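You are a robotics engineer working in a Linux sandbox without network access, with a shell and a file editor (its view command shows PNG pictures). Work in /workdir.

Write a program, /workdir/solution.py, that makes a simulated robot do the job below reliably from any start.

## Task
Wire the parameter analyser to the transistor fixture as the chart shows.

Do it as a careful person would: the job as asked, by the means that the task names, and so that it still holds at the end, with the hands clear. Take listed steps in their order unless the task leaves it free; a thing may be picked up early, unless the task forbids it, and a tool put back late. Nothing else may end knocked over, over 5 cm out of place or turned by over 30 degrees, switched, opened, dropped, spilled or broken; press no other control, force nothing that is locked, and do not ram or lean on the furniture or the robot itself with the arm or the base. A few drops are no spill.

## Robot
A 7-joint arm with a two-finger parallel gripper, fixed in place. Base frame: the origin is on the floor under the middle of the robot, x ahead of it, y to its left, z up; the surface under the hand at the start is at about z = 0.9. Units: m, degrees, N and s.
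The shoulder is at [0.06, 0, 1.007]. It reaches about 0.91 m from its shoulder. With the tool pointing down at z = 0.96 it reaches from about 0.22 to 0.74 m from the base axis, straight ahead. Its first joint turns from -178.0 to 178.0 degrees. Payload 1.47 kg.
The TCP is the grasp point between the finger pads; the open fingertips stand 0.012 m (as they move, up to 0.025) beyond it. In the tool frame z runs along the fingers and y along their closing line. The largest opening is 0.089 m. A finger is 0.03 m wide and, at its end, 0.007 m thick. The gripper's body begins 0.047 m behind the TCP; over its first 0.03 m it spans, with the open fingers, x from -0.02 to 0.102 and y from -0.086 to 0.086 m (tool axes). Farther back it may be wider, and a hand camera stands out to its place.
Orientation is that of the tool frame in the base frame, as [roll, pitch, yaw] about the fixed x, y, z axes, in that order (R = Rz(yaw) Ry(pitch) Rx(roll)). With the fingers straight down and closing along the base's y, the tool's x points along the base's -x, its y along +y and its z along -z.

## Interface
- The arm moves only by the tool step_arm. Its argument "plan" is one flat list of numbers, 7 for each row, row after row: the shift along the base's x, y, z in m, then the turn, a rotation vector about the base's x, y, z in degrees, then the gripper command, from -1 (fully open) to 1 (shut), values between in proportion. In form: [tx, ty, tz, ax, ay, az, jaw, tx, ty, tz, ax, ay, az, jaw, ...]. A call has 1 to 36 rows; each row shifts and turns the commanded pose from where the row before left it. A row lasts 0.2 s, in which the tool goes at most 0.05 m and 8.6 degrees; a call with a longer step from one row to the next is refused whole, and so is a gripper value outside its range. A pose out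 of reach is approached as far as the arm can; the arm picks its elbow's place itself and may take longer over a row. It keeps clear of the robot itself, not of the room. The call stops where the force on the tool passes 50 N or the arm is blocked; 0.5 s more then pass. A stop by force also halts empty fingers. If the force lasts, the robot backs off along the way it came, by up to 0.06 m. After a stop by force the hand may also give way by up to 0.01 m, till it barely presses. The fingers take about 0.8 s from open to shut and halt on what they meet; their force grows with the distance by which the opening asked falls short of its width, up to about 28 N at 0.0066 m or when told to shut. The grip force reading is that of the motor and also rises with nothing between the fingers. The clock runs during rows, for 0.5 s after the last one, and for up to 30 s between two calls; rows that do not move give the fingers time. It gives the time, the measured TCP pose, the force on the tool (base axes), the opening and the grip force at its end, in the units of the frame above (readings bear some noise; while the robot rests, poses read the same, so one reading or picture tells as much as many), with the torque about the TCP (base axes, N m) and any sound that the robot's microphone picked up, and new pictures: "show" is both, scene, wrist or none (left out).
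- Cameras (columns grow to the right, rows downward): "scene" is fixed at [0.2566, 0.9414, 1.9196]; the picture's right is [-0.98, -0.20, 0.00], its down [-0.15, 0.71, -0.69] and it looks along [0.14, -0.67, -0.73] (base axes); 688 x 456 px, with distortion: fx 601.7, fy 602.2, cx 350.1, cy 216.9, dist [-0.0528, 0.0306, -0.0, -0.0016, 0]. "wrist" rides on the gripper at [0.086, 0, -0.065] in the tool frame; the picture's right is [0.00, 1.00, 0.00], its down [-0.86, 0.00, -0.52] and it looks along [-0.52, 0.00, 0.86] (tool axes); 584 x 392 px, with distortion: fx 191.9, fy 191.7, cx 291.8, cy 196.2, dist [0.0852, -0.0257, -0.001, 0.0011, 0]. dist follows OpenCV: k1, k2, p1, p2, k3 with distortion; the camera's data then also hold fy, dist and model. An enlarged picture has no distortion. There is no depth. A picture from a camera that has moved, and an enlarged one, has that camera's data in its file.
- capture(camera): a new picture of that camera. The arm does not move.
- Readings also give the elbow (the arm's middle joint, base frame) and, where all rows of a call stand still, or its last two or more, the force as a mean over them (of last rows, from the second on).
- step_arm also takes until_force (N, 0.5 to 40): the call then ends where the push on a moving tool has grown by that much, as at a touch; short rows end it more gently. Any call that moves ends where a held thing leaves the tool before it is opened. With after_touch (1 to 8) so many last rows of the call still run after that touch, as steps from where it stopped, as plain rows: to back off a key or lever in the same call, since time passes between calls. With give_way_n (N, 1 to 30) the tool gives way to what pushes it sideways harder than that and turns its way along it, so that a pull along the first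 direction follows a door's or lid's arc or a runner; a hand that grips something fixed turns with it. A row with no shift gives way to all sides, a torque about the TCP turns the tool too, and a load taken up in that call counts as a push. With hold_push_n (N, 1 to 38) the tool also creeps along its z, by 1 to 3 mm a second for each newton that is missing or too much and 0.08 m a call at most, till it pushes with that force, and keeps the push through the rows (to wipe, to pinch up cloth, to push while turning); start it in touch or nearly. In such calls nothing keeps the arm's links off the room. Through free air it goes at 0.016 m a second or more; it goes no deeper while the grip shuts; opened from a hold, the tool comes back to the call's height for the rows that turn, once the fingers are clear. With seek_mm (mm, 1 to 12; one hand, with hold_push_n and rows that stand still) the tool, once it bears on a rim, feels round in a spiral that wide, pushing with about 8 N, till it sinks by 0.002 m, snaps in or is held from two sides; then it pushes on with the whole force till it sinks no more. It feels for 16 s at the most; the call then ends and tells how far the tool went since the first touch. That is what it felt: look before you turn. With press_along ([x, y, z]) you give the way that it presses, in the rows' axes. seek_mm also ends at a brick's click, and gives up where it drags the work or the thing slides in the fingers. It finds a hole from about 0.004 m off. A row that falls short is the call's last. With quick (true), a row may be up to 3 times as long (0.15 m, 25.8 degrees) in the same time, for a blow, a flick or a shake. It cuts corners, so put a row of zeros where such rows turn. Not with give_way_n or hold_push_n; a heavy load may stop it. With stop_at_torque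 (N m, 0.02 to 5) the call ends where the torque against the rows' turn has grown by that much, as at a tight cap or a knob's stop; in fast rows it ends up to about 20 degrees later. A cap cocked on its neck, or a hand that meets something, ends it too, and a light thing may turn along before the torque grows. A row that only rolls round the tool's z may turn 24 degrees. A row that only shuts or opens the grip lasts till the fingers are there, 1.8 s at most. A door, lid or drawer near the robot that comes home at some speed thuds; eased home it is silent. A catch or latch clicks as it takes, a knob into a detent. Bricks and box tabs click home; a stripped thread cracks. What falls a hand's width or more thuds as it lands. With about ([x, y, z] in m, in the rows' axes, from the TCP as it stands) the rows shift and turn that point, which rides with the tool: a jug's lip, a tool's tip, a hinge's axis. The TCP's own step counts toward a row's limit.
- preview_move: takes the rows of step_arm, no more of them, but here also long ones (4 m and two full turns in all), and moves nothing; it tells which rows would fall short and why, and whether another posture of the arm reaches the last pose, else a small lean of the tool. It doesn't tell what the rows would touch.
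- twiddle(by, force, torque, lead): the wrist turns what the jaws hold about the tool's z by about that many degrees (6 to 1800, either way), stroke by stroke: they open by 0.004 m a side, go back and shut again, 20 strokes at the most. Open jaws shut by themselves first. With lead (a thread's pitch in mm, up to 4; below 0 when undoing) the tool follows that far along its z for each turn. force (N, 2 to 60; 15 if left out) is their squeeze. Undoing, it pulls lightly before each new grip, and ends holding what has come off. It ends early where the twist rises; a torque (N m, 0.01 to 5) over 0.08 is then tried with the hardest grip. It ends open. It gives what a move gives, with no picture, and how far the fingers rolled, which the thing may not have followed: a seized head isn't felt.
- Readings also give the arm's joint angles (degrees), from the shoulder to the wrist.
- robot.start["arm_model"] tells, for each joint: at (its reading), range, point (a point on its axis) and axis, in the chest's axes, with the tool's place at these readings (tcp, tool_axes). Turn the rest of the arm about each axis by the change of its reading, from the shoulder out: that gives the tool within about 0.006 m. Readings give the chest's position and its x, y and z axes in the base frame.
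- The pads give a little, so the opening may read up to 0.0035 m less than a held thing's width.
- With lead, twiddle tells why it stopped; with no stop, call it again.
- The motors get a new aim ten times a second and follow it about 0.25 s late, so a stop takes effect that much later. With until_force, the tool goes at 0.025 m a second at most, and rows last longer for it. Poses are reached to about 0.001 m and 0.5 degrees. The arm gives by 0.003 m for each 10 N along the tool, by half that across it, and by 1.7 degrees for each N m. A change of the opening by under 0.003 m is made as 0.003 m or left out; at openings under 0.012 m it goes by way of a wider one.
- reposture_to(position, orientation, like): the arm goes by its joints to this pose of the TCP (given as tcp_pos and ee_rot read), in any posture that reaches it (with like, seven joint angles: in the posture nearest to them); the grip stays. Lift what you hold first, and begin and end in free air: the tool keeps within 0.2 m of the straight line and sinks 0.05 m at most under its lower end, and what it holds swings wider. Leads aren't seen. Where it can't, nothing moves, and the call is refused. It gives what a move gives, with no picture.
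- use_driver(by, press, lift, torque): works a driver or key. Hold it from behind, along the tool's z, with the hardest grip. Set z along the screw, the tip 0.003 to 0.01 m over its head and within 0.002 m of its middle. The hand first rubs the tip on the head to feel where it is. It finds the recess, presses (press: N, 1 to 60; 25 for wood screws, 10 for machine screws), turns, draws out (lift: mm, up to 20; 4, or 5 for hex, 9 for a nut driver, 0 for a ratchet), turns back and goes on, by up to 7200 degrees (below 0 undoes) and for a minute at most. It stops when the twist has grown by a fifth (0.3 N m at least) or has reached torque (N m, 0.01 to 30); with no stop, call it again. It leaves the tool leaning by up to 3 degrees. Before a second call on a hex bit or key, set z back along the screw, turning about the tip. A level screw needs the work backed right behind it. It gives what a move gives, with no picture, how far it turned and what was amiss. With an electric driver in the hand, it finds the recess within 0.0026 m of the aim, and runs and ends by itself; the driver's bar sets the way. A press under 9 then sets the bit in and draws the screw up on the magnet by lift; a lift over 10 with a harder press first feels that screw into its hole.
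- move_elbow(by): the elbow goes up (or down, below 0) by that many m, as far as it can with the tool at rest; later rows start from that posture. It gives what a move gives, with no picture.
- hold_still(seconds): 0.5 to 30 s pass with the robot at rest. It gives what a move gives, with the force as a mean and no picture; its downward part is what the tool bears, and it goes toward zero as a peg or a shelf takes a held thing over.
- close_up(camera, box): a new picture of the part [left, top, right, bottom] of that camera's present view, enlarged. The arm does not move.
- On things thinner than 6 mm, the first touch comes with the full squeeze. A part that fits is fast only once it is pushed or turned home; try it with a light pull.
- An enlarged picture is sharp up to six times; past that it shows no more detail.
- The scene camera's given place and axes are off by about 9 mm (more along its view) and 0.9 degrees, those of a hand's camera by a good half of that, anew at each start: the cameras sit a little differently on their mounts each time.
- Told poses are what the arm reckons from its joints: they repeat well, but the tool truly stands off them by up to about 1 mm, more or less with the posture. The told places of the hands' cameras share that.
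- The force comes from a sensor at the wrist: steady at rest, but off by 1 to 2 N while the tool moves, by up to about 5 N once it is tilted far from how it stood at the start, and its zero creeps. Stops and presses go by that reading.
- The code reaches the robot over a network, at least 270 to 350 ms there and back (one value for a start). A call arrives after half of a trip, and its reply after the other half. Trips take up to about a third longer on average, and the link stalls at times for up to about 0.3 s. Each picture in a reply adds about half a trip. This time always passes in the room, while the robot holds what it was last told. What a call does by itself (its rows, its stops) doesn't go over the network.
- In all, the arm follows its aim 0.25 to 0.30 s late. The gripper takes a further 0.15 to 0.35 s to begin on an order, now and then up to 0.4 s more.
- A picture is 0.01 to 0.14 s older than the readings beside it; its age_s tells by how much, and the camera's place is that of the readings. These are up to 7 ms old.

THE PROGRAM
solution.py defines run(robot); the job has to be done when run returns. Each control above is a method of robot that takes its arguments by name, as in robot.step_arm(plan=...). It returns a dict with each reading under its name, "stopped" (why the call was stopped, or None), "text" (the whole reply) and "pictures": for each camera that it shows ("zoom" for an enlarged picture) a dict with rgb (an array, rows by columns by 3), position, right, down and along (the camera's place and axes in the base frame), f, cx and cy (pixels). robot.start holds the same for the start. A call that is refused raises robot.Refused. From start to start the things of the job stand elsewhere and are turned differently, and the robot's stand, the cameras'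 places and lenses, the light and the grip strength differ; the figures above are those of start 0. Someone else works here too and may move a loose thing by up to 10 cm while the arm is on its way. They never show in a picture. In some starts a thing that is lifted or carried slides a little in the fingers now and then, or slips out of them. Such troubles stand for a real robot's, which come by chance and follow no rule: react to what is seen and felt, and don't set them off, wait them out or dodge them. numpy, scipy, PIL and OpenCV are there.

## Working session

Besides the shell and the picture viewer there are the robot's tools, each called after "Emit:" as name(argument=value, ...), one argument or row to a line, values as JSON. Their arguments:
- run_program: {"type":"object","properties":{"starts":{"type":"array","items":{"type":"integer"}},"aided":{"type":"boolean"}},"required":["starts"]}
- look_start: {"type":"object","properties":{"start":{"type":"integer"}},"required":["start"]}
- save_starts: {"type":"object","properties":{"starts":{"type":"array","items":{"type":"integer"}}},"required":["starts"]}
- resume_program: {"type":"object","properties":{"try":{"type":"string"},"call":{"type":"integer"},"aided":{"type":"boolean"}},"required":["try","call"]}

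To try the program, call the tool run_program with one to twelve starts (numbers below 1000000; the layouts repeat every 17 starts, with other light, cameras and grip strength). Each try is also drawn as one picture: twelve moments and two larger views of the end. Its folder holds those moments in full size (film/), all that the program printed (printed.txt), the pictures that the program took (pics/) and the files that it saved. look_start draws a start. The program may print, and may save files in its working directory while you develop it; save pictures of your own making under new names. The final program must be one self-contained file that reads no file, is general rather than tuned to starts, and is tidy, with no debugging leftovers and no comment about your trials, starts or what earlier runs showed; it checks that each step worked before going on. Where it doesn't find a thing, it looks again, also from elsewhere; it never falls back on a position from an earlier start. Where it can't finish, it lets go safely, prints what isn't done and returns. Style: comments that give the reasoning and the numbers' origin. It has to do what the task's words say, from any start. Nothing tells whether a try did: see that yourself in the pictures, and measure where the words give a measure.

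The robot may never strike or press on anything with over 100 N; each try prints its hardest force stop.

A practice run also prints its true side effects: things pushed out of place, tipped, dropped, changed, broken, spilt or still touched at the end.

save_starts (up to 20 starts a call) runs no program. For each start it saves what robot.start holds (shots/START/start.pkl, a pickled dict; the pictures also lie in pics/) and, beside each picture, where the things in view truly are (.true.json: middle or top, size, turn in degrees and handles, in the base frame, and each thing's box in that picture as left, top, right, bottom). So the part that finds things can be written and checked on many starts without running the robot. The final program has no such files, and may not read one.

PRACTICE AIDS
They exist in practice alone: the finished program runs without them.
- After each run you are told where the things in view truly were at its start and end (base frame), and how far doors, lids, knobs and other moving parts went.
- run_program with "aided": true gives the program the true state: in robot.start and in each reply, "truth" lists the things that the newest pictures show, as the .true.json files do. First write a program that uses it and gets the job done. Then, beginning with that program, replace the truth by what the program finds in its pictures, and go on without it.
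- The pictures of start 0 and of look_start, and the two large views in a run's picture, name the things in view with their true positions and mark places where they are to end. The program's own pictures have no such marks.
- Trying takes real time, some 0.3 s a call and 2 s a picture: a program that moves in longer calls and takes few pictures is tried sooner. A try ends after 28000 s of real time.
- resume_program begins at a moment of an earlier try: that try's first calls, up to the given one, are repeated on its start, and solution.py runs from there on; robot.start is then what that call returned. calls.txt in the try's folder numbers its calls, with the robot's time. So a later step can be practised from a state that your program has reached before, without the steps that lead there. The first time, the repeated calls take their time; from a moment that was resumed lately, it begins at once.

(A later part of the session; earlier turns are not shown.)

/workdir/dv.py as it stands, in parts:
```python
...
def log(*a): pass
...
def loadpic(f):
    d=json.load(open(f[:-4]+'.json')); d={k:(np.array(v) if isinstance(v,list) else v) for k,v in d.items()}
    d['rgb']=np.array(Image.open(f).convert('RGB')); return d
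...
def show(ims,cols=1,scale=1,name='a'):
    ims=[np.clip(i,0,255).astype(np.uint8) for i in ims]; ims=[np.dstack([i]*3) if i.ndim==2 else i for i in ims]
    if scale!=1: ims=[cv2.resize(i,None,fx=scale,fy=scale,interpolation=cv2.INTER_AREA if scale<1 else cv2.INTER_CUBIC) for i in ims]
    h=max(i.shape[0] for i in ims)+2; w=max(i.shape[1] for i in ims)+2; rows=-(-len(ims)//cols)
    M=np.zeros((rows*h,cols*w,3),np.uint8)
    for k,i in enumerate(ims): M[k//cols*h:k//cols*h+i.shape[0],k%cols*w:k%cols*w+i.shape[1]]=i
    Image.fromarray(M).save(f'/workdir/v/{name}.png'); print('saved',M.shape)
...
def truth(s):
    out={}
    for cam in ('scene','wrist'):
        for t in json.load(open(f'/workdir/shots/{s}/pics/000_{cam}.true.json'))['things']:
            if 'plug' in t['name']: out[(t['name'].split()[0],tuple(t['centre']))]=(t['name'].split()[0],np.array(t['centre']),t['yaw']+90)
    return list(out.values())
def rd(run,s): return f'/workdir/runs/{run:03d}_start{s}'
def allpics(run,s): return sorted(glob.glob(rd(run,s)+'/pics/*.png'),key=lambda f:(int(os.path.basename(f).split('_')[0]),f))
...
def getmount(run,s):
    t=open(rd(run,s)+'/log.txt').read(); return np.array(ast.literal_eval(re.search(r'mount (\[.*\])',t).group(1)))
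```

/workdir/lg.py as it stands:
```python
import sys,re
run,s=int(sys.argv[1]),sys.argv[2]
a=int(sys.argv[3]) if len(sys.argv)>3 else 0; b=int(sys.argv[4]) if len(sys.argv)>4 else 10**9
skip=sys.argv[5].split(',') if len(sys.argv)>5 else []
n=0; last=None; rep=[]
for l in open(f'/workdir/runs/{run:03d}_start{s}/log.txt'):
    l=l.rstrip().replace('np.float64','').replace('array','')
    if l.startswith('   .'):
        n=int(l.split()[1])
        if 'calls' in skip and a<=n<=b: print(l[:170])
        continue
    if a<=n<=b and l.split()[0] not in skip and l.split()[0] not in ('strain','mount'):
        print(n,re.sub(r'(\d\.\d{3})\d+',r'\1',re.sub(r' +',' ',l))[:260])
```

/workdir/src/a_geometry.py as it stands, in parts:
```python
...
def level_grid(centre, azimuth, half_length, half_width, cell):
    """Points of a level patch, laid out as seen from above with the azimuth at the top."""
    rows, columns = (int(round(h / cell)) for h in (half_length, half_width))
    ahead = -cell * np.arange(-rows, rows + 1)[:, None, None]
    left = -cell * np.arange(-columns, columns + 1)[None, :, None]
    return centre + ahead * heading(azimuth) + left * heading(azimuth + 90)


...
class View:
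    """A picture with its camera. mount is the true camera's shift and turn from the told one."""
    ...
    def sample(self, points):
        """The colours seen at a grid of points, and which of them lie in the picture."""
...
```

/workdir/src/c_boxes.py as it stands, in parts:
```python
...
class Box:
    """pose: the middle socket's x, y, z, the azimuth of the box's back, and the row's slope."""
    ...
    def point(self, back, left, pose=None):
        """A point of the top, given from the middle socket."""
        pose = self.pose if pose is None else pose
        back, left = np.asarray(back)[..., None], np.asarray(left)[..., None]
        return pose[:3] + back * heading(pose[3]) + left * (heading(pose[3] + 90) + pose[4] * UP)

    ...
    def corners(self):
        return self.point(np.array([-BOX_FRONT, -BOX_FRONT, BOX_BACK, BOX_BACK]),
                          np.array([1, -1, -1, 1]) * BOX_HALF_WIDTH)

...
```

```bash
cd /workdir && cat src/g_wire.py; cat dv.py; cat e_main.py
```

```text
# ---------------------------------------------------------------- plugging in

# Where the pin's tip stands in the tool frame after a firm grasp, and how deep it goes when seated.
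USUAL_TIP, SEATED_DEPTH = np.array([0.0125, 0.0, 0.0495]), 0.0135
# The place between the pads that holds a plug's middle.
PAD_MIDDLE = np.array([0.0, 0.0, 0.017])
# A plug that runs true clicks home at 10 to 19 N. From about 34 N it slides in the fingers, and the
# bent arm would drive them onto the box; so a plug that resists is gripped anew, not forced.
PUSH_LIMITS = (19, 22, 26)
# The arm yields about half a millimetre for each newton; a little less is safe to correct by.
YIELD = np.array([0.00025, 0.00025, 0.00045])


class Wirer(Handler):
    """Takes plugs to their sockets."""

    def route(self, box, index, azimuth, tip):
        """Poses that bring a plug, taken at this azimuth, from the front to just over its socket."""
        # Twenty degrees off square keep the last joint off its stop.
        axes = lean(box.azimuth + (160 if wrap(azimuth - self.azimuth) > 0 else -160), PICK_TILT - 90)
        over = box.socket(index) - axes @ tip
        return [(over + UP * 0.07 - heading(box.azimuth) * 0.12, axes), (over + UP * 0.07, axes), (over + UP * 0.025, axes)]

    def push(self, zero, limit, blind):
        """Push down step by step: 'seated', 'missed' (the pin bears on the top) or 'stuck'."""
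        arm = self.arm
        arm.heard, square = "", arm.axes
        arm.shift(-UP * 0.022, step=0.003, until_force=2)
        touch, record, result = arm.tcp[2], [], "stuck"
        for _ in range(16):
            # The arm bends under the push. Following the side force and undoing the turn keep the pin square.
            bent = Rotation.from_matrix(square @ arm.tool_axes.T).as_rotvec(degrees=True)
            arm.send([np.r_[(arm.force - zero) * YIELD * [1, 1, 0] - UP * 0.0025, 0.8 * bent]])
            force, sunk = (arm.force - zero)[2], touch - arm.tcp[2]
            record.append(f"{sunk * 1000:.1f}:{force:.1f}({np.hypot(*(arm.force - zero)[:2]):.0f},{np.linalg.norm(bent):.1f})")
            # In its socket the pin sinks over 4 mm before the force reaches 10 N.
            if "snap" in arm.heard or (blind and force > 10 and sunk < 0.0025):
                result = "seated" if "snap" in arm.heard else "missed"
                break
            if force > limit or sunk > SEATED_DEPTH + 0.006 or arm.width < SQUARE_HOLD[0]:
                break
        log('push', result, 'touch', round(touch, 4), *record)
        # Take the strain out of the arm, short of pulling at the plug.
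        for _ in range(1 if result == "missed" else 2):
            arm.move((arm.place + (arm.force - zero - UP * 2) * YIELD, square), step=0.01)
        return result

    def probe(self, start, axes, along):
        """Feel for the socket. Between the pads the plug can be out of place only along the hand."""
        for offset in (0, 0.003, -0.003, 0.006, -0.006, 0.009, -0.009):
            self.carry((start + along * offset, axes))
            zero = self.arm.force
            result = self.push(zero, PUSH_LIMITS[0], True)
            if result != "missed":
                break
            self.carry((start + along * offset, axes))
        return result, zero

    def insert(self, grasp, tip, box, index):
        """Seat the held plug in its socket and leave it there; if it won't go, lay it back."""
        arm = self.arm
        route = self.route(box, index, grasp.azimuth, tip)
        self.carry(grasp.pose(0.04), *route[:2])
        socket, axes = box.socket(index), arm.axes
        result = "blocked"
        # A touch on the way down means that another lead has come along.
        if arm.move((route[2][0] - UP * 0.011, axes), step=0.005, until_force=5) and arm.width < SQUARE_HOLD[1]:
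            view = arm.look_at([socket + step * heading(box.azimuth + way) + UP * height
                                for step, height in ((0.032, 0), (0, 0.045)) for way in range(0, 360, 90)])
            seen, score = spot_socket(view, socket, 0.004)
            across = axes[:, 1]
            along = np.cross(across, UP)
            along *= np.sign(along @ heading(box.azimuth))
            log('hover score', round(score, 2), 'off', round((seen - socket) @ along * 1000, 1), round((seen - socket) @ across * 1000, 1))
            # This slanting view is exact across the hand only, and a cord may hang in it.
            socket = socket + across * ((seen - socket) @ across) * (score > 0.7)
            start = arm.place + socket + UP * 0.008 - view.tcp - view.tool_axes @ tip
            result, zero = self.probe(start, axes, along)
            for limit in PUSH_LIMITS[1:]:
                if result == "stuck" and arm.width > SQUARE_HOLD[0]:
                    # Let go, the plug stands up straight in its socket.
                    arm.look_at(socket + UP * np.array([[-0.008], [0.05]]))
                    arm.grip(0.021)
                    arm.move((socket - UP * (SEATED_DEPTH - 0.005) - axes @ USUAL_TIP, axes), step=0.005)
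                    arm.grip(0.0)
                    result = self.push(zero, limit, False)
        if result == "seated":
            arm.grip(0.024)
            arm.move((arm.place - axes[:, 2] * 0.05, axes), (arm.place - axes[:, 2] * 0.11 + UP * 0.09, axes))
            return
        arm.look_at(socket + UP * np.array([[-0.008], [0.05]]))
        if result == "stuck":
            self.stir(socket, axes, box)
        self.carry(route[2], step=0.005)
        self.carry(route[1], route[0], grasp.pose(0.05))
        self.lay_down(grasp, grasp.point)
        raise Trouble(f"the plug did not go into the {box.name}: {result}")

    def stir(self, socket, axes, box):
        """A cord over the socket keeps a plug from seating: brush it away with the pin, both ways."""
        over = socket + UP * 0.003 - axes @ USUAL_TIP
        self.carry((over, axes), step=0.005)
        for way in (0.022, -0.035):
            self.arm.move((over + heading(box.azimuth) * way, axes), step=0.005, until_force=4)

    def connect(self, colour, box, index):
        """One attempt to get one of this lead's plugs into a socket, or at least nearer to that."""
        def onward(grasp):
            return [grasp.pose(0.04), *self.route(box, index, grasp.azimuth, USUAL_TIP)]

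        def foreseen(plug):
            grasp = next(self.plug_grasps(plug, True))
            return [grasp.pose(), *onward(grasp)]

        plug, others = self.locate(colour, 1 if box is self.boxes[0] else -1, foreseen)
        tried = any(np.linalg.norm(self.on_table(plug.centre) - place) < 0.012 for place in self.bad_places)
        grasp = next((g for g in self.plug_grasps(plug, True) if not tried and self.feasible(g, others, onward(g))), None)
        if not grasp:
            return self.relocate(plug, others)
        view = self.take(grasp, SQUARE_HOLD)
        tip = grasp.point + PIN_TIP * heading(grasp.azimuth) + UP * PLUG_WIDTH / 2
        tip = (tip - view.tcp) @ view.tool_axes * [1, 0, 1]
        log('tip', tip * 1000)
        self.insert(grasp, tip, box, index)
        box.plugged[index] = colour

    def wire(self, ends):
        """Make these connections (colour, box, socket); one that resists waits for the next round."""
        for _ in range(3):
            for colour, box, index in ends:
                for _ in range(6):
                    if index in box.plugged:
                        break
                    log('=====', colour, box.name, index)
                    try:
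                        self.connect(colour, box, index)
                    except Trouble as trouble:
                        log('TROUBLE', trouble)
                        self.withdraw()


import json, glob, os, sys, pickle, numpy as np, cv2
from PIL import Image
src=''.join(open(f).read() for f in sorted(glob.glob('/workdir/src/[a-z]_*.py')))
def log(*a): pass
exec(compile(src,'sol','exec'))
np.set_printoptions(precision=4, suppress=True, linewidth=200)
def rundir(run): return glob.glob(f'/workdir/runs/{int(run):03d}_*')[0]
def loadpic(f):
    d=json.load(open(f[:-4]+'.json')); d={k:(np.array(v) if isinstance(v,list) else v) for k,v in d.items()}
    d['rgb']=np.array(Image.open(f).convert('RGB')); return d
def pics(run,pat='*'): return sorted(glob.glob(rundir(run)+f'/pics/{pat}.png'),key=lambda f:int(os.path.basename(f).split('_')[0]))
def pic(run,n): return loadpic([f for f in pics(run,f'{n:03d}_*') if 'scene' not in f or n>0][0])
def show(ims,cols=1,scale=1,name='a'):
    ims=[np.clip(i,0,255).astype(np.uint8) for i in ims]; ims=[np.dstack([i]*3) if i.ndim==2 else i for i in ims]
    if scale!=1: ims=[cv2.resize(i,None,fx=scale,fy=scale,interpolation=cv2.INTER_AREA if scale<1 else cv2.INTER_CUBIC) for i in ims]
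    h=max(i.shape[0] for i in ims)+2; w=max(i.shape[1] for i in ims)+2; rows=-(-len(ims)//cols)
    M=np.zeros((rows*h,cols*w,3),np.uint8)
    for k,i in enumerate(ims): M[k//cols*h:k//cols*h+i.shape[0],k%cols*w:k%cols*w+i.shape[1]]=i
    Image.fromarray(M).save(f'/workdir/v/{name}.png'); print('saved',M.shape)
import re,ast
def survey012(s):
    d=glob.glob(f'/workdir/runs/012_start{s}')[0]; t=open(d+'/printed.txt').read()
    mount=np.array(ast.literal_eval(re.search(r'mount (\[.*\])',t).group(1))); b=ast.literal_eval(re.search(r'boxes (\[\[.*\]\])',t).group(1))
    boxes=[Box('analyser',.07,b[0]),Box('fixture',.055,b[1])]
    fs=sorted(glob.glob(d+'/pics/*.png'))
    return mount,boxes,[View(loadpic(f),mount) for f in fs[2:]]
def truth(s):
    out={}
    for cam in ('scene','wrist'):
        for t in json.load(open(f'/workdir/shots/{s}/pics/000_{cam}.true.json'))['things']:
            if 'plug' in t['name']: out[(t['name'].split()[0],tuple(t['centre']))]=(t['name'].split()[0],np.array(t['centre']),t['yaw']+90)
    return list(out.values())
def rd(run,s): return f'/workdir/runs/{run:03d}_start{s}'
def allpics(run,s): return sorted(glob.glob(rd(run,s)+'/pics/*.png'),key=lambda f:(int(os.path.basename(f).split('_')[0]),f))
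def index(run,s):
    "per-plug sections of log.txt: (title, lines, picture files)"
    fs=[f for f in allpics(run,s) if not os.path.basename(f).startswith('000')]
    calls=[l.split() for l in open(rd(run,s)+'/calls.txt')]; T={int(c[0]):float(c[1]) for c in calls if c and c[0].isdigit()}
    secs=[['survey',[],[]]]; k=0
    for l in open(rd(run,s)+'/log.txt'):
        if l.startswith('====='): secs.append([l.strip()[6:],[],[]])
        secs[-1][1].append(l.rstrip().replace('np.float64','').replace('array',''))
        if l.startswith('   .') and (' capture ' in l or ' close_up ' in l or l.rstrip().endswith('[pic]')) and k<len(fs): secs[-1][2].append(fs[k]); k+=1
    return secs
def getmount(run,s):
    t=open(rd(run,s)+'/log.txt').read(); return np.array(ast.literal_eval(re.search(r'mount (\[.*\])',t).group(1)))
def run(robot):
    w=Wirer(Arm(_Proxy(robot))); w.survey()
    ends=[]
    for k,(c,f) in enumerate(zip(('red','orange','blue','green','yellow','black','white'),(3,1,4,2,6,7,5))):
        ends+=[(c,w.boxes[0],k),(c,w.boxes[1],f-1)]
    w.wire(ends)
    w.overlook(1)
    for b in w.boxes:
        w.face(b.point(0,0),w.azimuth,35,0.33); w.arm.look_at(b.corners())
    w.go_over()
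    log('RESULT',[len(b.plugged) for b in w.boxes])
```

```bash
cd /workdir && for s in 0 11; do echo "#### $s"; python3 lg.py 27 $s 18 999 rough,others,close,landed,take,tip,boxes,hover | cut -c1-200; done
```

```text
#### 0
21 beside [('yellow', ([-0.042, 0.253]), (85.4), 0.91), ('white', ([-0.124, 0.105]), (101.4), 0.78)]
25 beside [('yellow', ([-0.079, -0.068]), (-87.1), 0.66), ('white', ([ 0.001, -0.198]), (-78.6), 0.72)]
25 ===== free white
25 ===== blue fixture 3
36 width 0.013
48 push seated touch 0.999 0.1:2.2(1,0.5) 2.4:3.2(0,0.3) 4.5:4.3(1,0.1) 5.1:6.0(1,0.1) 6.2:8.6(1,0.3) 6.7:11.3(2,0.2) 10.1:10.3(1,0.6)
56 slide [-0.2 -0.8 0.6] missing [-24.8 0.8 0. ] [0. 0.3 0. ]
57 slide [-19.6 3. 0.5] missing [-5.4 -3. 0. ] [15.1 -2. 0.1]
58 slide [-24. 3. 0.4] missing [-1. -3. 0.] [15.4 1.1 0. ]
59 ease [-24.6 2.6 0.4] [15.1 4.6 0. ]
60 ease [-24.3 2.4 0.5] [6.6 4.9 0.3]
61 ease [-24.1 2.3 0.5] [3. 4.3 0.1]
62 ease [-24.1 2.2 0.5] [1.1 4. 0.8]
63 ease [-24.1 2.4 0.6] [2. 2.7 0. ]
70 measured fixture [ 0.601 -0.206 0.956 -2.016 -0.001 ] 0.953
77 beside [('yellow', ([-0.060, -0.074 ]), (-97.1), 0.56), ('yellow', ([-0.061, -0.053 ]), (91.4), 0.49), ('white', ([ 0.013, -0.195]), (-65.6), 0.86)]
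81 width 0.013
83 taut [ 0.1 0.4 -2.6]
91 tilt [0.5 1.9 0.4] 1.6 -1.0
92 tilt [1.2 2. 0.3] 3.5 -0.3
93 tilt [1.5 2.2 0.2] 6.8 2.4
94 tilt [1.9 2.2 0. ] 10.8 2.2
95 tilt [2.1 2. 0.5] 10.8 5.2
96 tilt [2.4 1.8 0.5] 10.0 6.9
97 tilt [2.5 1.9 0.5] 12.0 8.1
98 tilt [3.1 1.7 1.2] 9.9 9.8
99 tilt [4. 1.7 2. ] 9.9 10.0
100 tilt [4.8 1.6 2.7] 10.9 10.1
101 tilt [5.2 1.6 3. ] 10.3 11.4
102 tilt [5.2 1.5 3. ] 10.4 11.3
103 tilt [5.6 1.6 3.3] 12.2 10.0
104 tilt [5.6 1.6 3.3] 9.9 12.7
105 tilt [6.1 1.5 3.5] 11.9 11.0
106 tilt [6.4 1.3 4.2] 11.9 12.3
107 tilt [6.4 1.3 4.2] 11.4 12.2
108 tilt [7.2 1.3 4. ] 11.5 11.7
109 tilt [7.2 1.2 4. ] 11.4 11.6
110 tilt [7.3 1.2 4. ] 11.1 11.9
111 tilt [8.1 1.4 4.2] 11.1 12.6
112 tilt [8.6 1. 4.1] 11.8 11.8
113 tilt [8.6 1. 4.1] 11.4 11.8
114 tilt [8.7 0.9 4.1] 11.4 11.7
115 tilt [8.7 0.9 4.1] 11.2 11.9
116 ease [9.6 0.8 3.9] [-11.5 3.7 -11.4]
117 ease [7.1 0.6 2.5] [ -6.1 0.8 -10.7]
118 ease [6.9 0.7 2.4] [-3.7 0.3 -7.8]
119 ease [6.8 0.8 2.5] [ -0.9 0.7 -11. ]
120 ease [6.4 1. 2.2] [ 2.4 1.5 -8.4]
121 ease [6. 1.2 2.5] [ 6.6 0.1 -7.5]
122 ease [5.6 1.3 2.4] [10.4 0.3 -4.5]
123 ease [4.4 1.1 2.6] [12.5 0.9 -2.2]
131 measured fixture [ 0.604 -0.206 0.956 -3.453 -0.000] 0.914
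134 TROUBLE the fixture did not tilt
136 ===== free white
140 slide [-0.1 0.4 0.4] missing [-4.5 -3.8 0. ] [ 0.2 -0.1 0. ]
141 slide [-0.6 0.2 0.3] missing [-4. -3.6 0. ] [ 8.3 2. -0.1]
142 slide [-1.3 0.1 0.1] missing [-3.3 -3.4 0. ] [15.5 3.3 0.1]
143 ease [-3.6 -0.8 0.3] [15.4 6.2 -0.1]
144 ease [-3.4 -1.1 0.4] [ 8.9 5.4 -0.1]
145 ease [-3.2 -1.1 0.5] [4.2 6. 0.2]
146 ease [-3. -1.2 0.3] [3.4 4.3 0.4]
147 ease [-3. -1.1 0.4] [1.9 3.3 0.5]
154 measured fixture [ 0.601 -0.207 0.956 -3.094 -0.000] 0.959
161 beside [('yellow', ([-0.061, -0.074]), (-95.6), 0.63), ('yellow', ([-0.062, -0.053]), (91.4), 0.53), ('white', ([ 0.015, -0.193 ]), (-71.6), 0.67), ('white', ([ 0.01 , -0.173]), (101.4), 0.49)]
161 TROUBLE there is no room to take the white plug beside the fixture
163 ===== free white
167 ease [ 0.9 0.5 -0.5] [0.2 0.3 0.2]
173 TROUBLE the fixture did not tilt
175 ===== free white
179 slide [ 0.2 -0.5 0.1] missing [-3. -2.5 0. ] [-0.2 1. 0. ]
180 slide [-0.1 -0.6 0.1] missing [-2.7 -2.4 0. ] [ 5.1 2.6 -0.1]
181 slide [-0.5 -0.5 -0. ] missing [-2.3 -2.5 -0. ] [10.2 3.8 -0.3]
182 ease [-0.7 -0.5 0. ] [13.1 5.5 0. ]
183 ease [-0.5 -0.7 0.1] [ 7. 5.9 -0.2]
184 ease [-0.3 -0.7 0.1] [4. 4.5 0.2]
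185 ease [-0.2 -0.7 0.1] [1.5 4.9 0.5]
186 ease [-0.2 -0.6 0.2] [0.9 3.4 0.3]
196 beside [('yellow', ([-0.062 , -0.074]), (-97.1), 0.65), ('yellow', ([-0.061, -0.053]), (83.9), 0.54), ('white', ([ 0.015, -0.192]), (-70.1), 0.68)]
200 width 0.018
202 taut [ 1.5 0.8 -2.4]
210 tilt [ 1. -1.9 0.9] -0.7 0.1
211 tilt [ 1.8 -1.8 1.1] 0.4 1.1
212 tilt [ 2.6 -2.1 1.1] 3.5 3.1
213 tilt [ 2.7 -2.3 1.1] 7.7 4.4
214 tilt [ 3. -2.4 1.3] 9.8 4.9
215 tilt [ 3.6 -2.4 1.9] 10.1 7.3
216 tilt [ 3.6 -2.5 2.1] 10.2 8.8
217 tilt [ 4.4 -2.9 3.1] 10.7 9.2
218 tilt [ 5.4 -2.9 4.2] 10.7 9.8
219 tilt [ 5.6 -3. 4.4] 9.4 11.1
220 tilt [ 5.8 -2.9 4.7] 11.4 10.5
221 tilt [ 6. -2.9 5. ] 11.6 10.7
222 tilt [ 6.5 -3. 5.2] 10.8 12.4
223 tilt [ 6.7 -3. 5.3] 11.6 11.2
224 tilt [ 7. -2.8 5.4] 10.9 12.0
225 tilt [ 7.1 -2.7 5.3] 10.7 12.0
226 tilt [ 7.3 -2.5 5.2] 11.4 11.3
227 tilt [10.1 -1. 5.1] 8.5 13.0
228 tilt [10.5 -1. 5.5] 11.2 11.0
229 tilt [10.4 -1. 5.4] 10.9 11.4
230 tilt [10.5 -1. 5.5] 11.6 11.3
231 tilt [10.6 -1. 5.6] 11.9 11.4
232 tilt [11.4 -0.6 5.9] 11.7 11.4
233 tilt [11.3 -0.6 5.8] 10.8 12.7
234 tilt [13.2 0.3 5.4] 10.3 11.8
235 slide [13.2 0.3 5.4] missing [34.6 -3. 0. ] [-10.1 0.8 -11.8]
236 slide [48.3 -1.4 6. ] missing [ 0. -1.4 0. ] [-11.2 3.6 -11.2]
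236 ease [48.3 -1.4 6. ] [-11.2 3.6 -11.2]
237 ease [45.7 -1.7 2.6] [ -7.8 1.9 -10.3]
238 ease [45.4 -1.6 2.6] [-2.5 1.2 -9.5]
239 ease [44.9 -1.8 2.5] [ 0.3 2.4 -12.8]
240 ease [44.7 -1.7 2.6] [ 3.5 2.8 -9.9]
241 ease [44.4 -1.3 2.5] [11.4 1. -7.2]
242 ease [44.3 -1.2 2.4] [15.5 0.2 -5.9]
243 ease [42.9 -1.2 2.5] [16.6 0.4 -4.1]
251 measured fixture [ 0.646 -0.207 0.955 -6.219 -0.000] 0.933
257 in front [(1.0), (1.0)]
257 moved [ 0.022 0.002 -0.000 -6.195 -0.001]
#### 11
21 beside [('yellow', ([-0.077, 0.093]), (96.9), 0.81)]
25 beside [('yellow', ([ 0.001, -0.243]), (-83.6), 0.86)]
25 ===== free yellow
25 ===== blue fixture 3
36 width 0.013
48 push seated touch 0.999 0.2:1.6(1,0.5) 1.8:3.8(0,0.4) 3.7:5.4(2,0.4) 4.6:7.7(0,0.2) 5.4:9.9(1,0.4) 7.9:9.9(1,0.4) 8.7:12.2(3,0.2)
56 slide [ 0. -0.8 0.2] missing [-25. 0.5 0. ] [ 0.6 -1.4 -0.2]
57 slide [-19.2 2.5 0.4] missing [-5.8 -2.8 0. ] [15.6 -1.8 0. ]
58 slide [-24.4 3.4 0.4] missing [-0.6 -3.7 0. ] [16.2 0.9 0. ]
59 ease [-24.6 3. 0.4] [16.9 4.1 0.1]
60 ease [-24.2 2.6 0.5] [6.9 4.6 0.1]
61 ease [-24.1 2.5 0.5] [2.9 4.3 0.5]
62 ease [-24. 2.5 0.5] [2.3 3.1 0.4]
69 measured fixture [ 0.640 -0.137 0.956 -2.394 -0.001 ] 0.952
76 beside [('yellow', ([ 0.032, -0.237]), (-67.6), 0.93), ('white', ([-0.041, -0.241]), (-83.1), 0.82)]
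80 width 0.012
82 taut [ 2.7 0.9 -1.4]
90 tilt [ 1.1 -1. 0.4] 0.1 0.0
91 tilt [ 2.2 -0.6 0.5] 3.2 0.4
92 tilt [ 2.8 -0.8 0.6] 5.5 1.8
93 tilt [ 2.9 -0.9 0.4] 10.8 3.5
94 tilt [ 3.3 -0.9 0.5] 11.5 4.0
95 tilt [ 3.6 -1. 0.7] 10.8 6.4
96 tilt [ 3.8 -1. 0.8] 10.9 7.6
97 tilt [ 4. -1.1 0.9] 9.9 9.2
98 tilt [ 5. -1.2 1.8] 9.8 10.6
99 tilt [ 5.3 -1.3 2.2] 10.5 11.2
100 tilt [ 5.3 -1.2 2.3] 10.8 11.6
101 tilt [ 5.3 -1.2 2.3] 10.9 11.3
102 tilt [7.5 0.1 2.6] 9.9 11.5
103 tilt [7.5 0.1 2.6] 10.1 11.5
104 tilt [ 7.8 -0. 2.9] 12.7 10.5
105 tilt [ 8.2 -0.1 3.1] 11.2 12.0
106 tilt [ 8.2 -0. 3.1] 11.1 12.0
107 tilt [ 8.2 -0. 3.1] 11.1 12.1
108 tilt [9.4 0.4 2.9] 10.9 11.3
109 tilt [9.5 0.4 3.1] 10.6 11.9
110 tilt [10.2 0.4 3.7] 11.6 11.5
111 tilt [10.2 0.4 3.7] 11.1 12.0
112 tilt [12.1 0.5 3.4] 10.2 12.5
113 tilt [12.1 0.6 3.3] 9.6 12.7
114 tilt [13. 0.5 3.4] 11.8 10.7
115 ease [13. 0.5 3.6] [-10.7 1.9 -12.1]
116 ease [10.8 0.5 1.8] [-6.6 2.3 -9.9]
117 ease [10.6 0.6 1.7] [-5.1 1.5 -5.5]
118 ease [10.5 0.8 1.9] [-3.2 1.4 -2.9]
119 ease [10.5 0.8 1.9] [-3.5 1.4 -1.7]
120 ease [10.4 0.8 1.8] [-0.7 0.6 -2.2]
121 ease [10.3 0.8 1.7] [-0.9 0.8 -0.7]
122 ease [10.1 0.9 1.7] [ 2. -0.9 -0.2]
130 measured fixture [ 0.649 -0.136 0.956 -3.978 -0.002] 0.911
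133 TROUBLE the fixture did not tilt
135 ===== free yellow
139 slide [ 1.1 -0.4 0.4] missing [-11.4 -5.1 0. ] [ 0.4 -0.2 0.3]
140 slide [-4.3 -0.5 0.6] missing [-6.1 -5. 0. ] [16.3 1.4 0.1]
141 slide [-9. -0.7 0.5] missing [-1.4 -4.9 0. ] [17.8 5.7 0. ]
142 ease [-9.9 -1.4 0.5] [17.5 10.2 -0.1]
143 ease [-9.6 -1.5 0.7] [ 8.4 8.8 -0.1]
144 ease [-9.3 -1.5 0.8] [3. 7.8 0.7]
145 ease [-9.3 -1.5 0.8] [4.1 5.7 0.1]
146 ease [-9.2 -1.4 0.5] [0.8 5.1 0.5]
147 ease [-9.2 -1.4 0.5] [0.4 3.6 0.6]
157 beside [('yellow', ([-0.050, -0.229]), (-87.6), 0.62), ('white', ([-0.030, -0.242]), (-83.6), 0.81)]
161 width 0.013
163 taut [ 3. 1.9 -2.1]
171 tilt [1.1 2. 0.7] 0.9 -0.5
172 tilt [1.9 2. 0.5] 2.1 2.0
173 tilt [2.4 2. 0.8] 5.4 2.7
174 tilt [2.5 1.9 0.5] 11.2 3.9
175 tilt [2.6 1.5 0.3] 10.6 4.9
176 tilt [2.9 1.5 0.2] 9.6 7.7
177 tilt [3.1 1.3 0.4] 10.9 8.5
178 tilt [4.2 1.3 0.5] 10.4 10.4
179 tilt [5. 1.2 1.5] 10.1 9.6
180 tilt [5.4 1.1 1.8] 10.7 10.6
181 tilt [5.3 1.3 2.1] 10.1 11.9
182 tilt [5.5 1.3 2.3] 10.3 11.9
183 tilt [6.9 0.8 2.6] 11.3 11.3
184 tilt [6.9 0.8 2.6] 11.4 11.3
185 tilt [7.3 0.8 2.9] 11.7 11.8
186 tilt [7.3 0.8 2.9] 11.6 11.9
187 tilt [7.9 0.6 3.2] 11.0 12.5
188 tilt [8.4 0.6 3.2] 11.0 12.4
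189 tilt [8.8 0.6 2.7] 11.4 11.6
190 tilt [9.3 0.6 2.8] 11.0 12.1
191 tilt [9.3 0.6 2.8] 11.0 12.1
192 tilt [9.9 0.5 3. ] 11.1 12.1
193 tilt [10. 0.5 3.1] 12.1 11.6
194 tilt [10. 0.5 3.1] 11.9 11.6
195 tilt [10. 0.4 3.1] 11.9 11.6
196 ease [10. 0.4 3.1] [-11.7 2.9 -11.5]
197 ease [9.2 0.7 3.9] [-8.3 2.5 -6.7]
198 ease [8.6 0.9 3.7] [-1.7 1.7 -5.2]
199 ease [7.3 1.6 3.1] [ 2.3 2.9 -2.1]
200 ease [7. 1.8 3. ] [ 7.2 1.9 -0.9]
201 ease [6.4 1.8 2.9] [12.8 0.9 1.4]
202 ease [6. 2. 2.7] [18.1 0.8 4. ]
203 ease [4.4 1.9 3.2] [20.8 0.2 6.9]
211 measured fixture [ 0.638 -0.136 0.957 -7.159 -0.007] 0.953
214 TROUBLE the fixture did not tilt
216 ===== free yellow
220 ease [-0.8 -1. -0.7] [0.1 0. 0.1]
227 measured fixture [ 0.638 -0.136 0.957 -7.193 -0.009 ] 0.925
230 TROUBLE the fixture did not tilt
232 ===== free yellow
236 slide [-0.2 -0.9 0.1] missing [ 1.4 -4.4 0. ] [0. 0.3 0.2]
237 slide [ 0. -1.2 0.1] missing [ 1.1 -4.1 0. ] [-2.6 5. 1.5]
238 slide [ 1.3 -2.1 0.7] missing [-0.1 -3.2 0. ] [-6.9 9. 3.6]
239 ease [ 1.3 -2.4 0.6] [-7.2 11.4 3.1]
240 ease [ 1.1 -2.2 0.7] [-1.5 8. 0.1]
241 ease [ 1. -1.9 0.7] [ 0.3 6. -0.7]
242 ease [ 0.9 -1.8 0.7] [ 0.7 4.5 -0.8]
243 ease [ 0.9 -1.8 0.7] [ 0.9 4.4 -0.1]
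244 ease [ 0.9 -1.7 0.6] [0.3 3.2 0.4]
254 beside [('yellow', ([-0.040, -0.230]), (-67.6), 0.62), ('green', ([-0.145, -0.126]), (-92.1), 0.59), ('white', ([-0.010, -0.241 ]), (-76.1), 0.9)]
258 width 0.013
260 taut [ 4.1 0.6 -3. ]
268 tilt [-0.1 1.3 0.6] 1.0 -0.5
269 tilt [0.7 1.3 0.3] 1.9 1.0
270 tilt [1.5 1.3 0.6] 4.9 3.1
271 tilt [2.8 0.8 1.1] 7.5 3.4
272 tilt [3.1 0.8 1.4] 10.0 4.1
273 tilt [3.4 0.7 1.5] 9.8 5.3
274 tilt [3.9 0.8 1.5] 11.8 7.0
275 tilt [4. 0.6 1.6] 9.4 9.8
276 tilt [4.8 0.4 2.7] 10.8 8.9
277 tilt [5.4 0.3 3.1] 10.5 10.4
278 tilt [5.6 0.2 3.5] 11.4 10.6
279 tilt [5.9 0.2 3.6] 11.6 10.8
280 tilt [6.2 0.2 3.9] 10.8 12.1
281 tilt [6.2 0.2 3.9] 10.8 12.2
282 tilt [ 6.8 -0.1 3.9] 11.5 11.3
283 tilt [ 6.9 -0.1 4.1] 11.0 12.1
284 tilt [ 7.8 -0.1 4.4] 11.3 11.2
285 tilt [ 7.8 -0.2 4.4] 10.9 12.1
286 tilt [ 8.3 -0.2 4.6] 11.6 11.6
287 tilt [ 8.3 -0.2 4.6] 11.7 11.6
288 tilt [ 8.8 -0.4 4.5] 11.4 11.7
289 tilt [ 9.4 -0.7 4.3] 10.9 11.7
290 tilt [ 9.3 -0.7 4.3] 11.1 11.7
291 tilt [ 9.9 -0.8 4.4] 11.5 11.3
292 tilt [10.5 -0.6 4.6] 11.1 12.3
293 slide [10.5 -0.6 4.6] missing [39.4 -3. 0. ] [-10.8 3.2 -12.4]
294 slide [50.3 -4. 5.5] missing [0.4 0.3 0. ] [-11.5 3.5 -10.3]
294 ease [50.3 -4. 5.5] [-11.5 3.5 -10.3]
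295 ease [47.4 -3.3 0.7] [ -7.3 2.3 -11.3]
296 ease [47.2 -3.2 0.8] [-3.2 2. -6.5]
297 ease [47.1 -3.2 0.8] [-4.4 2.5 -2.9]
298 ease [47.1 -3.4 0.7] [-3.1 1.6 -2.2]
299 ease [46.9 -3.2 0.8] [ 0.2 0.4 -3.4]
306 measured fixture [ 0.684 -0.140 0.955 -11.612 -0.001 ] 0.869
312 in front [(1.0), (1.0)]
312 moved [ 0.020 0.001 -0.000 -12.284 -0.001]
```

```bash
cd /workdir && for s in 10 14; do echo "#### $s"; python3 lg.py 27 $s 18 999 rough,others,close,landed,take,tip,boxes,hover | cut -c1-200; done
```

```text
#### 10
21 beside [('yellow', ([-0.084 , 0.115]), (99.0), 0.89)]
25 beside [('yellow', ([ 0.038, -0.214]), (-79.5), 0.9)]
25 ===== free yellow
25 ===== blue fixture 3
36 width 0.012
44 push missed touch 1.003 0.3:4.2(0,0.4) 0.5:9.5(2,0.2) 0.6:12.4(2,0.4)
56 push stuck touch 1.002 0.1:3.2(1,0.2) 2.4:3.7(1,0.2) 3.5:5.4(1,0.4) 4.0:9.1(2,0.7) 4.1:12.3(3,0.3) 5.6:13.4(3,0.4) 5.7:17.9(4,0.7) 5.8:20.3(4,0.5)
71 push seated touch 0.994 0.2:3.2(2,0.3) 0.3:8.4(4,0.4) 1.0:9.3(2,0.3) 1.1:13.9(4,0.4) 1.2:16.7(3,0.5) 1.5:21.0(3,0.5) 4.2:20.8(2,0.4) 7.0:19.8(2,0.2)
79 slide [-0.9 0.5 0.1] missing [-24.1 -1. 0. ] [0. 0. 0.]
80 slide [-18.9 1.9 -0.1] missing [-6.1 -2.4 -0. ] [15.2 -0.1 -0.4]
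81 slide [-23.9 1.9 -0.2] missing [-1.1 -2.4 -0. ] [15. 2.5 -0.2]
81 ease [-23.9 1.9 -0.2] [15. 2.5 -0.2]
82 ease [-23.5 1.6 -0.2] [ 6.4 3. -0.3]
83 ease [-23.5 1.6 -0.1] [ 4.1 2.9 -0.2]
84 ease [-23.1 1.5 -0.1] [ 2.1 2.5 -0.3]
91 measured fixture [ 0.593 -0.194 0.956 0.374 -0.005 ] 0.975
98 beside [('yellow', ([ 0.060, -0.215]), (-76.5), 0.82), ('white', ([-0.123 , -0.100]), (-92.5), 0.89)]
102 width 0.013
104 taut [ 0.8 1.3 -1.8]
112 tilt [-1. 1.4 0.8] 1.8 -0.6
113 tilt [-0.2 1.8 0.5] 3.9 0.6
114 tilt [0.2 1.7 1. ] 7.7 3.6
115 tilt [0.8 1.6 1. ] 9.0 4.2
116 tilt [1. 1.5 0.9] 12.3 4.6
117 tilt [1.4 1.4 0.8] 11.7 7.3
118 tilt [1.6 1.3 0.8] 11.7 8.4
119 tilt [1.7 1.4 1.2] 10.4 11.7
120 tilt [2.1 1.5 1. ] 11.8 10.4
121 tilt [2. 1.4 1.1] 10.5 12.6
122 tilt [2.1 1.4 1.1] 12.0 12.3
123 tilt [2.1 1.4 1.1] 12.7 10.7
124 tilt [2.1 1.4 1.1] 11.9 12.2
125 tilt [2.1 1.4 1.1] 12.0 12.3
126 tilt [2.1 1.4 1.1] 11.9 12.2
127 tilt [3.1 1.3 2.1] 11.7 10.7
128 tilt [3. 1.3 2. ] 11.7 10.7
129 tilt [3.3 1.3 2.3] 11.0 12.0
130 tilt [3.4 1.3 2.5] 11.1 12.1
131 tilt [5. 1.7 2.6] 10.4 12.5
132 tilt [4.8 1.7 2.4] 11.0 11.6
133 tilt [6.4 2.1 2.5] 10.1 12.4
134 tilt [6.4 2.2 2.5] 9.8 12.5
135 tilt [6.7 2.2 2.6] 12.7 10.4
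136 tilt [6.9 2.2 2.9] 12.2 11.7
137 ease [6.9 2.1 2.9] [-12.2 4. -11.9]
138 ease [5.3 2.2 2.2] [-8.3 2.4 -8.2]
139 ease [5. 2.2 2.1] [-4.5 1.9 -6.1]
140 ease [4.7 2.6 2.2] [-1.7 2.2 -4.5]
141 ease [4.5 2.6 2.1] [ 1.9 3.1 -2.8]
142 ease [3.8 2.3 2. ] [ 3.8 2.8 -1.6]
143 ease [3.2 2.6 2.1] [ 8.9 1.4 -0.6]
144 ease [2.9 2.7 2.1] [12.3 0.8 1.5]
152 measured fixture [ 0.594 -0.193 0.956 -4.459 -0.004] 0.954
155 TROUBLE the fixture did not tilt
157 ===== free yellow
161 ease [ 0.3 0.3 -0.9] [ 0.4 -0.3 0.1]
167 TROUBLE the fixture did not tilt
169 ===== free yellow
173 ease [-0.2 0.4 -0.1] [ 0.6 -0.7 0.2]
179 TROUBLE the fixture did not tilt
181 ===== free yellow
185 ease [ 0.9 -0.5 -0. ] [ 0. -0.2 0.4]
191 TROUBLE the fixture did not tilt
193 moved [-0.019 0.003 0.000 -5.613 -0.003]
#### 14
21 beside [('yellow', ([-0.078, 0.134 ]), (98.5), 0.91)]
25 beside [('yellow', ([ 0.043, -0.197 ]), (-78.5), 0.89)]
25 ===== free yellow
25 ===== blue fixture 3
36 width 0.012
49 push seated touch 0.998 -0.1:2.3(3,0.4) 1.3:4.6(3,0.1) 3.7:4.0(2,0.3) 5.0:6.2(2,0.1) 5.7:8.7(2,0.3) 6.6:11.2(2,0.7) 7.8:12.7(3,0.2) 10.3:12.8(1,0.2)
57 slide [-1.3 -0.3 0.6] missing [-23.7 0.6 0. ] [ 0.7 -1.9 0.5]
58 slide [-19. 3.6 0.5] missing [-6. -3.3 0. ] [15.9 -1.8 -0.2]
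59 slide [-24.6 4. 0.2] missing [-0.4 -3.7 0. ] [15.5 1.5 -0.1]
60 ease [-24.6 3.7 0.2] [14.7 4.7 0. ]
61 ease [-24.4 3.6 0.3] [ 8.2 4.6 -0.1]
62 ease [-24.1 3.5 0.3] [3.4 4. 0.1]
63 ease [-24. 3.5 0.2] [2.6 3.2 0.2]
64 ease [-23.7 3.4 0.4] [-0.3 3.5 1.2]
71 measured fixture [ 0.642 -0.137 0.956 -1.570 0.001] 0.956
78 beside [('yellow', ([ 0.068, -0.200]), (-75.5), 0.78)]
82 width 0.013
84 taut [-0.4 2.5 -4.2]
91 TROUBLE the way to the fixture is blocked
93 ===== free yellow
96 TROUBLE the way to the fixture is blocked
98 ===== free yellow
101 TROUBLE the way to the fixture is blocked
103 ===== free yellow
106 TROUBLE the way to the fixture is blocked
108 moved [-0.022 0.004 -0.000 -0.859 0.001 ]
113 measured fixture [ 0.618 -0.133 0.956 -14.624 0.002] 0.964
```

```bash
cd /workdir
cat > t1.py <<'E'
from dv import *
ims=[]
for s in (0,11,10,14):
    mount=getmount(27,s); t=open(rd(27,s)+'/log.txt').read()
    b=ast.literal_eval(re.search(r'boxes (\[\[.*\]\])',t).group(1)); boxes=[Box('analyser',.07,b[0]),Box('fixture',.055,b[1])]
    fs=allpics(27,s); print(s,b,[os.path.basename(f) for f in fs[:14]])
    v=View(loadpic(fs[2]),mount)
    c=(boxes[0].centre+boxes[1].centre)/2; c[2]=0.902
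    grid=level_grid(c,0,0.28,0.5,0.001)
    im=v.sample(grid)[0].copy()
    def px(p): return (int(round(500-(p[1]-c[1])*1000)),int(round(280-(p[0]-c[0])*1000)))
    for bx in boxes:
        cv2.polylines(im,[np.array([px(p) for p in bx.corners()])],True,(255,0,255),1)
        for a in (-0.029,0.078):
            for l in (-.128,.128): cv2.circle(im,px(bx.point(a,l)),7,(255,0,0),1)
    T=truth(s); col='white' if s==0 else 'yellow'
    P=[p for n,p,a in T if n==col]; print(P)
    if len(P)==2: cv2.line(im,px(P[0]),px(P[1]),(0,255,255),1)
    ims.append(im)
show(ims,2,0.9)
E
python3 t1.py
```

```text
0 [[0.6240617453020557, 0.12989219878424005, 0.9712495721006722, -0.018147305550058345, -0.00137407249215352], [0.6243543803041939, -0.20980824225395986, 0.9563589000088554, -0.024290834557259368, 0.0003425232920551942]] ['000_scene.png', '000_wrist.png', '004_wrist.png', '006_zoom.png', '009_zoom.png', '011_zoom.png', '015_zoom.png', '018_zoom.png', '020_zoom.png', '027_zoom.png', '032_zoom.png', '036_wrist.png', '037_zoom.png', '041_zoom.png']
[]
11 [[0.6751404363622954, 0.1811951595146514, 0.9708403173615894, -0.02187532289718774, 0.0006214044752852292], [0.66445723959975, -0.14145808989495962, 0.9562735303507112, 0.6715753739291084, 0.0003077235083321704]] ['000_scene.png', '000_wrist.png', '004_wrist.png', '006_zoom.png', '009_zoom.png', '012_zoom.png', '016_zoom.png', '018_zoom.png', '021_zoom.png', '027_zoom.png', '033_zoom.png', '037_wrist.png', '038_zoom.png', '042_zoom.png']
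[array([0.597, 0.274, 0.906]), array([ 0.668, -0.386,  0.906])]
10 [[0.6269218344340682, 0.12937951925631103, 0.9707133464981654, -0.12875880993726863, 0.0006019727802407909], [0.6144113519811882, -0.19600741946529898, 0.9561972107459621, 1.1545795623300614, -0.0008973505391265506]] ['000_scene.png', '000_wrist.png', '004_wrist.png', '006_zoom.png', '009_zoom.png', '011_zoom.png', '015_zoom.png', '018_zoom.png', '020_zoom.png', '027_zoom.png', '032_zoom.png', '036_wrist.png', '037_zoom.png', '041_zoom.png']
[array([0.541, 0.245, 0.906]), array([ 0.656, -0.409,  0.907])]
14 [[0.6759435417902497, 0.18010983643751544, 0.9709796519411706, -0.12169124930166085, -0.0010545360592688648], [0.6651239550671055, -0.14196491275481288, 0.9561679411502194, -0.7108949738384501, 0.0005100341536444647]] ['000_scene.png', '000_wrist.png', '004_wrist.png', '006_zoom.png', '009_zoom.png', '012_zoom.png', '016_zoom.png', '018_zoom.png', '021_zoom.png', '027_zoom.png', '033_zoom.png', '037_wrist.png', '038_zoom.png', '042_zoom.png']
[array([0.596, 0.314, 0.906]), array([ 0.706, -0.341,  0.908])]
saved (1014, 1806, 3)
```

View /workdir/v/a.png

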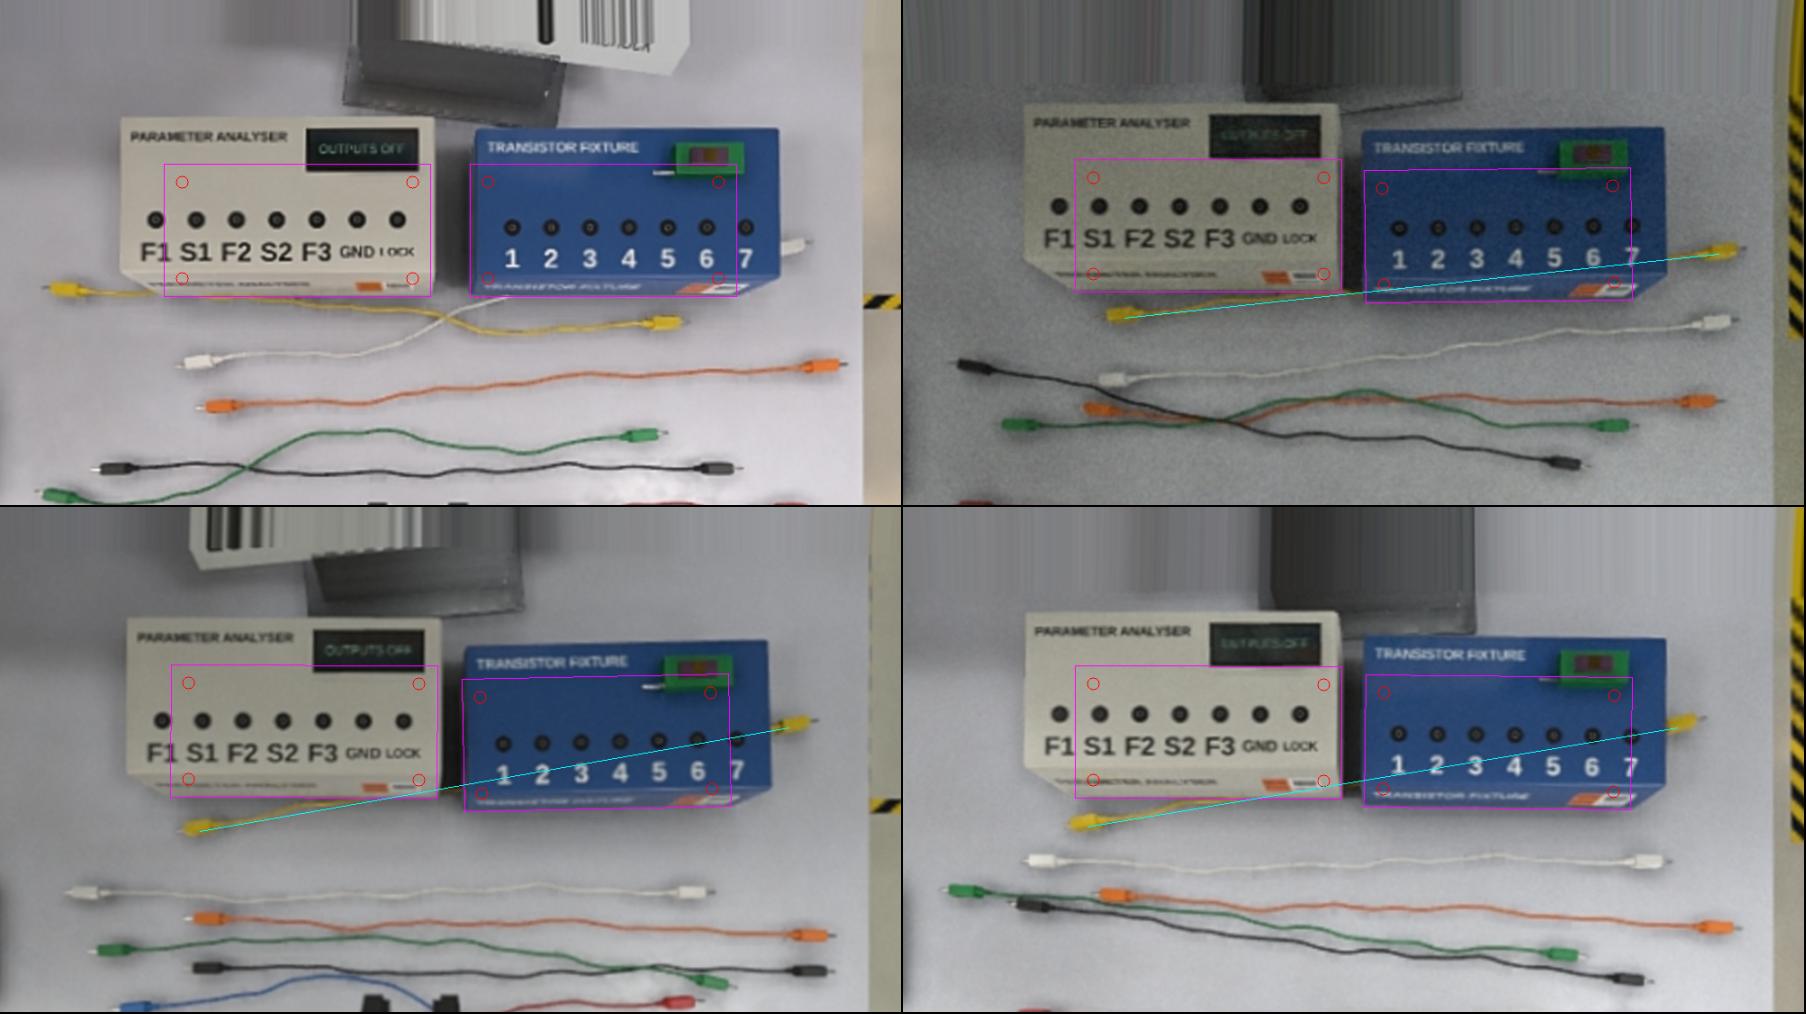

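```bash
cd /workdir && python3 lg.py 27 14 78 97 calls | cut -c1-210; sed -n 1,3p runs/027_start14/calls.txt; grep -E "^ *(8[0-9]|9[0-3]) " runs/027_start14/calls.txt | cut -c1-150
```

```text
   . 78 close_up wrist
78 beside [('yellow', ([ 0.068, -0.200]), (-75.5), 0.78)]
78 take [ 0.706 -0.339 0.900] az -76 tilt 15 roll 0 open 0.022
   . 79 step 152.0 [0.705, -0.3386, 0.9504] F [-0.3, -0.2, 0.0] w 0.0221 q [146, -54, -155, 43, -33, 77, 60]
   . 80 step 155.1 [0.7055, -0.3382, 0.9282] F [-0.5, -0.1, 0.4] w 0.0221 q [142, -55, -147, 47, -40, 75, 63] stopped in row 10: the force on the tool changed by as much
80 landed 0.7
   . 81 step 156.9 [0.7056, -0.3381, 0.9282] F [-0.3, 0.2, 0.1] w 0.0221 q [142, -55, -147, 47, -40, 75, 63]
   . 82 step 158.6 [0.7059, -0.3372, 0.9281] F [0.0, 0.5, -0.1] w 0.0132 q [142, -55, -147, 47, -40, 75, 63]  [pic]
82 width 0.013
   . 83 step 160.1 [0.7061, -0.3317, 0.9464] F [-1.1, 7.0, -9.8] w 0.0132 q [142, -55, -146, 45, -40, 78, 63]
   . 84 step 164.3 [0.6338, -0.3352, 0.9455] F [-0.4, 2.5, -4.2] w 0.0128 q [130, -39, -144, 72, -37, 71, 79] stopped in row 17: the force on the tool changed by as much
84 taut [-0.4 2.5 -4.2]
   . 85 step 165.3 [0.6427, -0.3344, 0.9453] F [-2.2, 2.3, -4.2] w 0.0128 q [132, -41, -144, 69, -38, 72, 79]
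   . 86 step 167.2 [0.6439, -0.3359, 0.9382] F [-0.1, -1.5, 1.1] w 0.0128 q [131, -42, -144, 70, -39, 71, 80] stopped in row 5: the force on the tool changed by as much a
   . 87 step 168.7 [0.6436, -0.3343, 0.9382] F [-0.4, -0.2, 0.3] w 0.0239 q [131, -42, -144, 70, -39, 71, 80]
   . 88 step 171.0 [0.6423, -0.3333, 1.0949] F [-0.4, -0.2, 0.7] w 0.0239 q [150, -50, -159, 24, -30, 100, 65]  out of reach, approached as far as the arm can: row 5 (row
   . 89 repo 175.6 [0.4143, 0.0388, 1.2598] F [0.0, -0.3, 0.2] w 0.0239 q [0, -12, 21, 85, -27, 112, 94]
   . 90 step 179.9 [0.6012, -0.1513, 1.0282] F [-0.3, 1.1, 0.4] w 0.03 q [-11, -2, -10, 121, 43, 36, 109]
   . 91 step 182.1 [0.6141, -0.1462, 1.0147] F [-0.6, 1.2, 1.5] w 0.03 q [-10, 0, -9, 120, 45, 34, 108] stopped in row 6: the force on the tool changed by as much a
91 TROUBLE the way to the fixture is blocked
   . 92 step 183.7 [0.6135, -0.1469, 1.0138] F [-0.2, 0.6, 0.5] w 0.0412 q [-10, 0, -9, 121, 45, 34, 108]
   . 93 step 185.4 [0.6132, -0.147, 1.1399] F [-0.1, 0.6, 0.1] w 0.0412 q [-12, -4, -10, 107, 32, 49, 124]
93 ===== free yellow
   . 94 repo 187.8 [0.4136, 0.0399, 1.2595] F [0.0, -0.3, 0.2] w 0.0412 q [2, -12, 21, 85, -27, 111, 94]
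   . 95 step 192.1 [0.602, -0.1521, 1.0287] F [-0.6, 0.4, 0.7] w 0.03 q [-11, -2, -10, 121, 42, 37, 109]
   . 96 step 194.2 [0.6137, -0.148, 1.0144] F [-0.5, 0.5, 0.4] w 0.03 q [-10, 0, -10, 120, 45, 35, 108] stopped in row 6: the force on the tool changed by as much a
96 TROUBLE the way to the fixture is blocked
   . 97 step 195.7 [0.6137, -0.148, 1.0144] F [-0.3, 0.4, 0.2] w 0.0412 q [-10, 0, -10, 120, 45, 35, 108]
1 1.9 s step_arm
2 5.9 s reposture_to
3 6.2 s capture
80 155.1 s step_arm
81 156.9 s step_arm
82 158.6 s step_arm
83 160.1 s step_arm
84 164.3 s step_arm
85 165.3 s step_arm
86 167.2 s step_arm
87 168.7 s step_arm
88 171.0 s step_arm
89 175.6 s reposture_to
90 179.9 s step_arm
91 182.1 s step_arm
92 183.7 s step_arm
93 185.4 s step_arm
```

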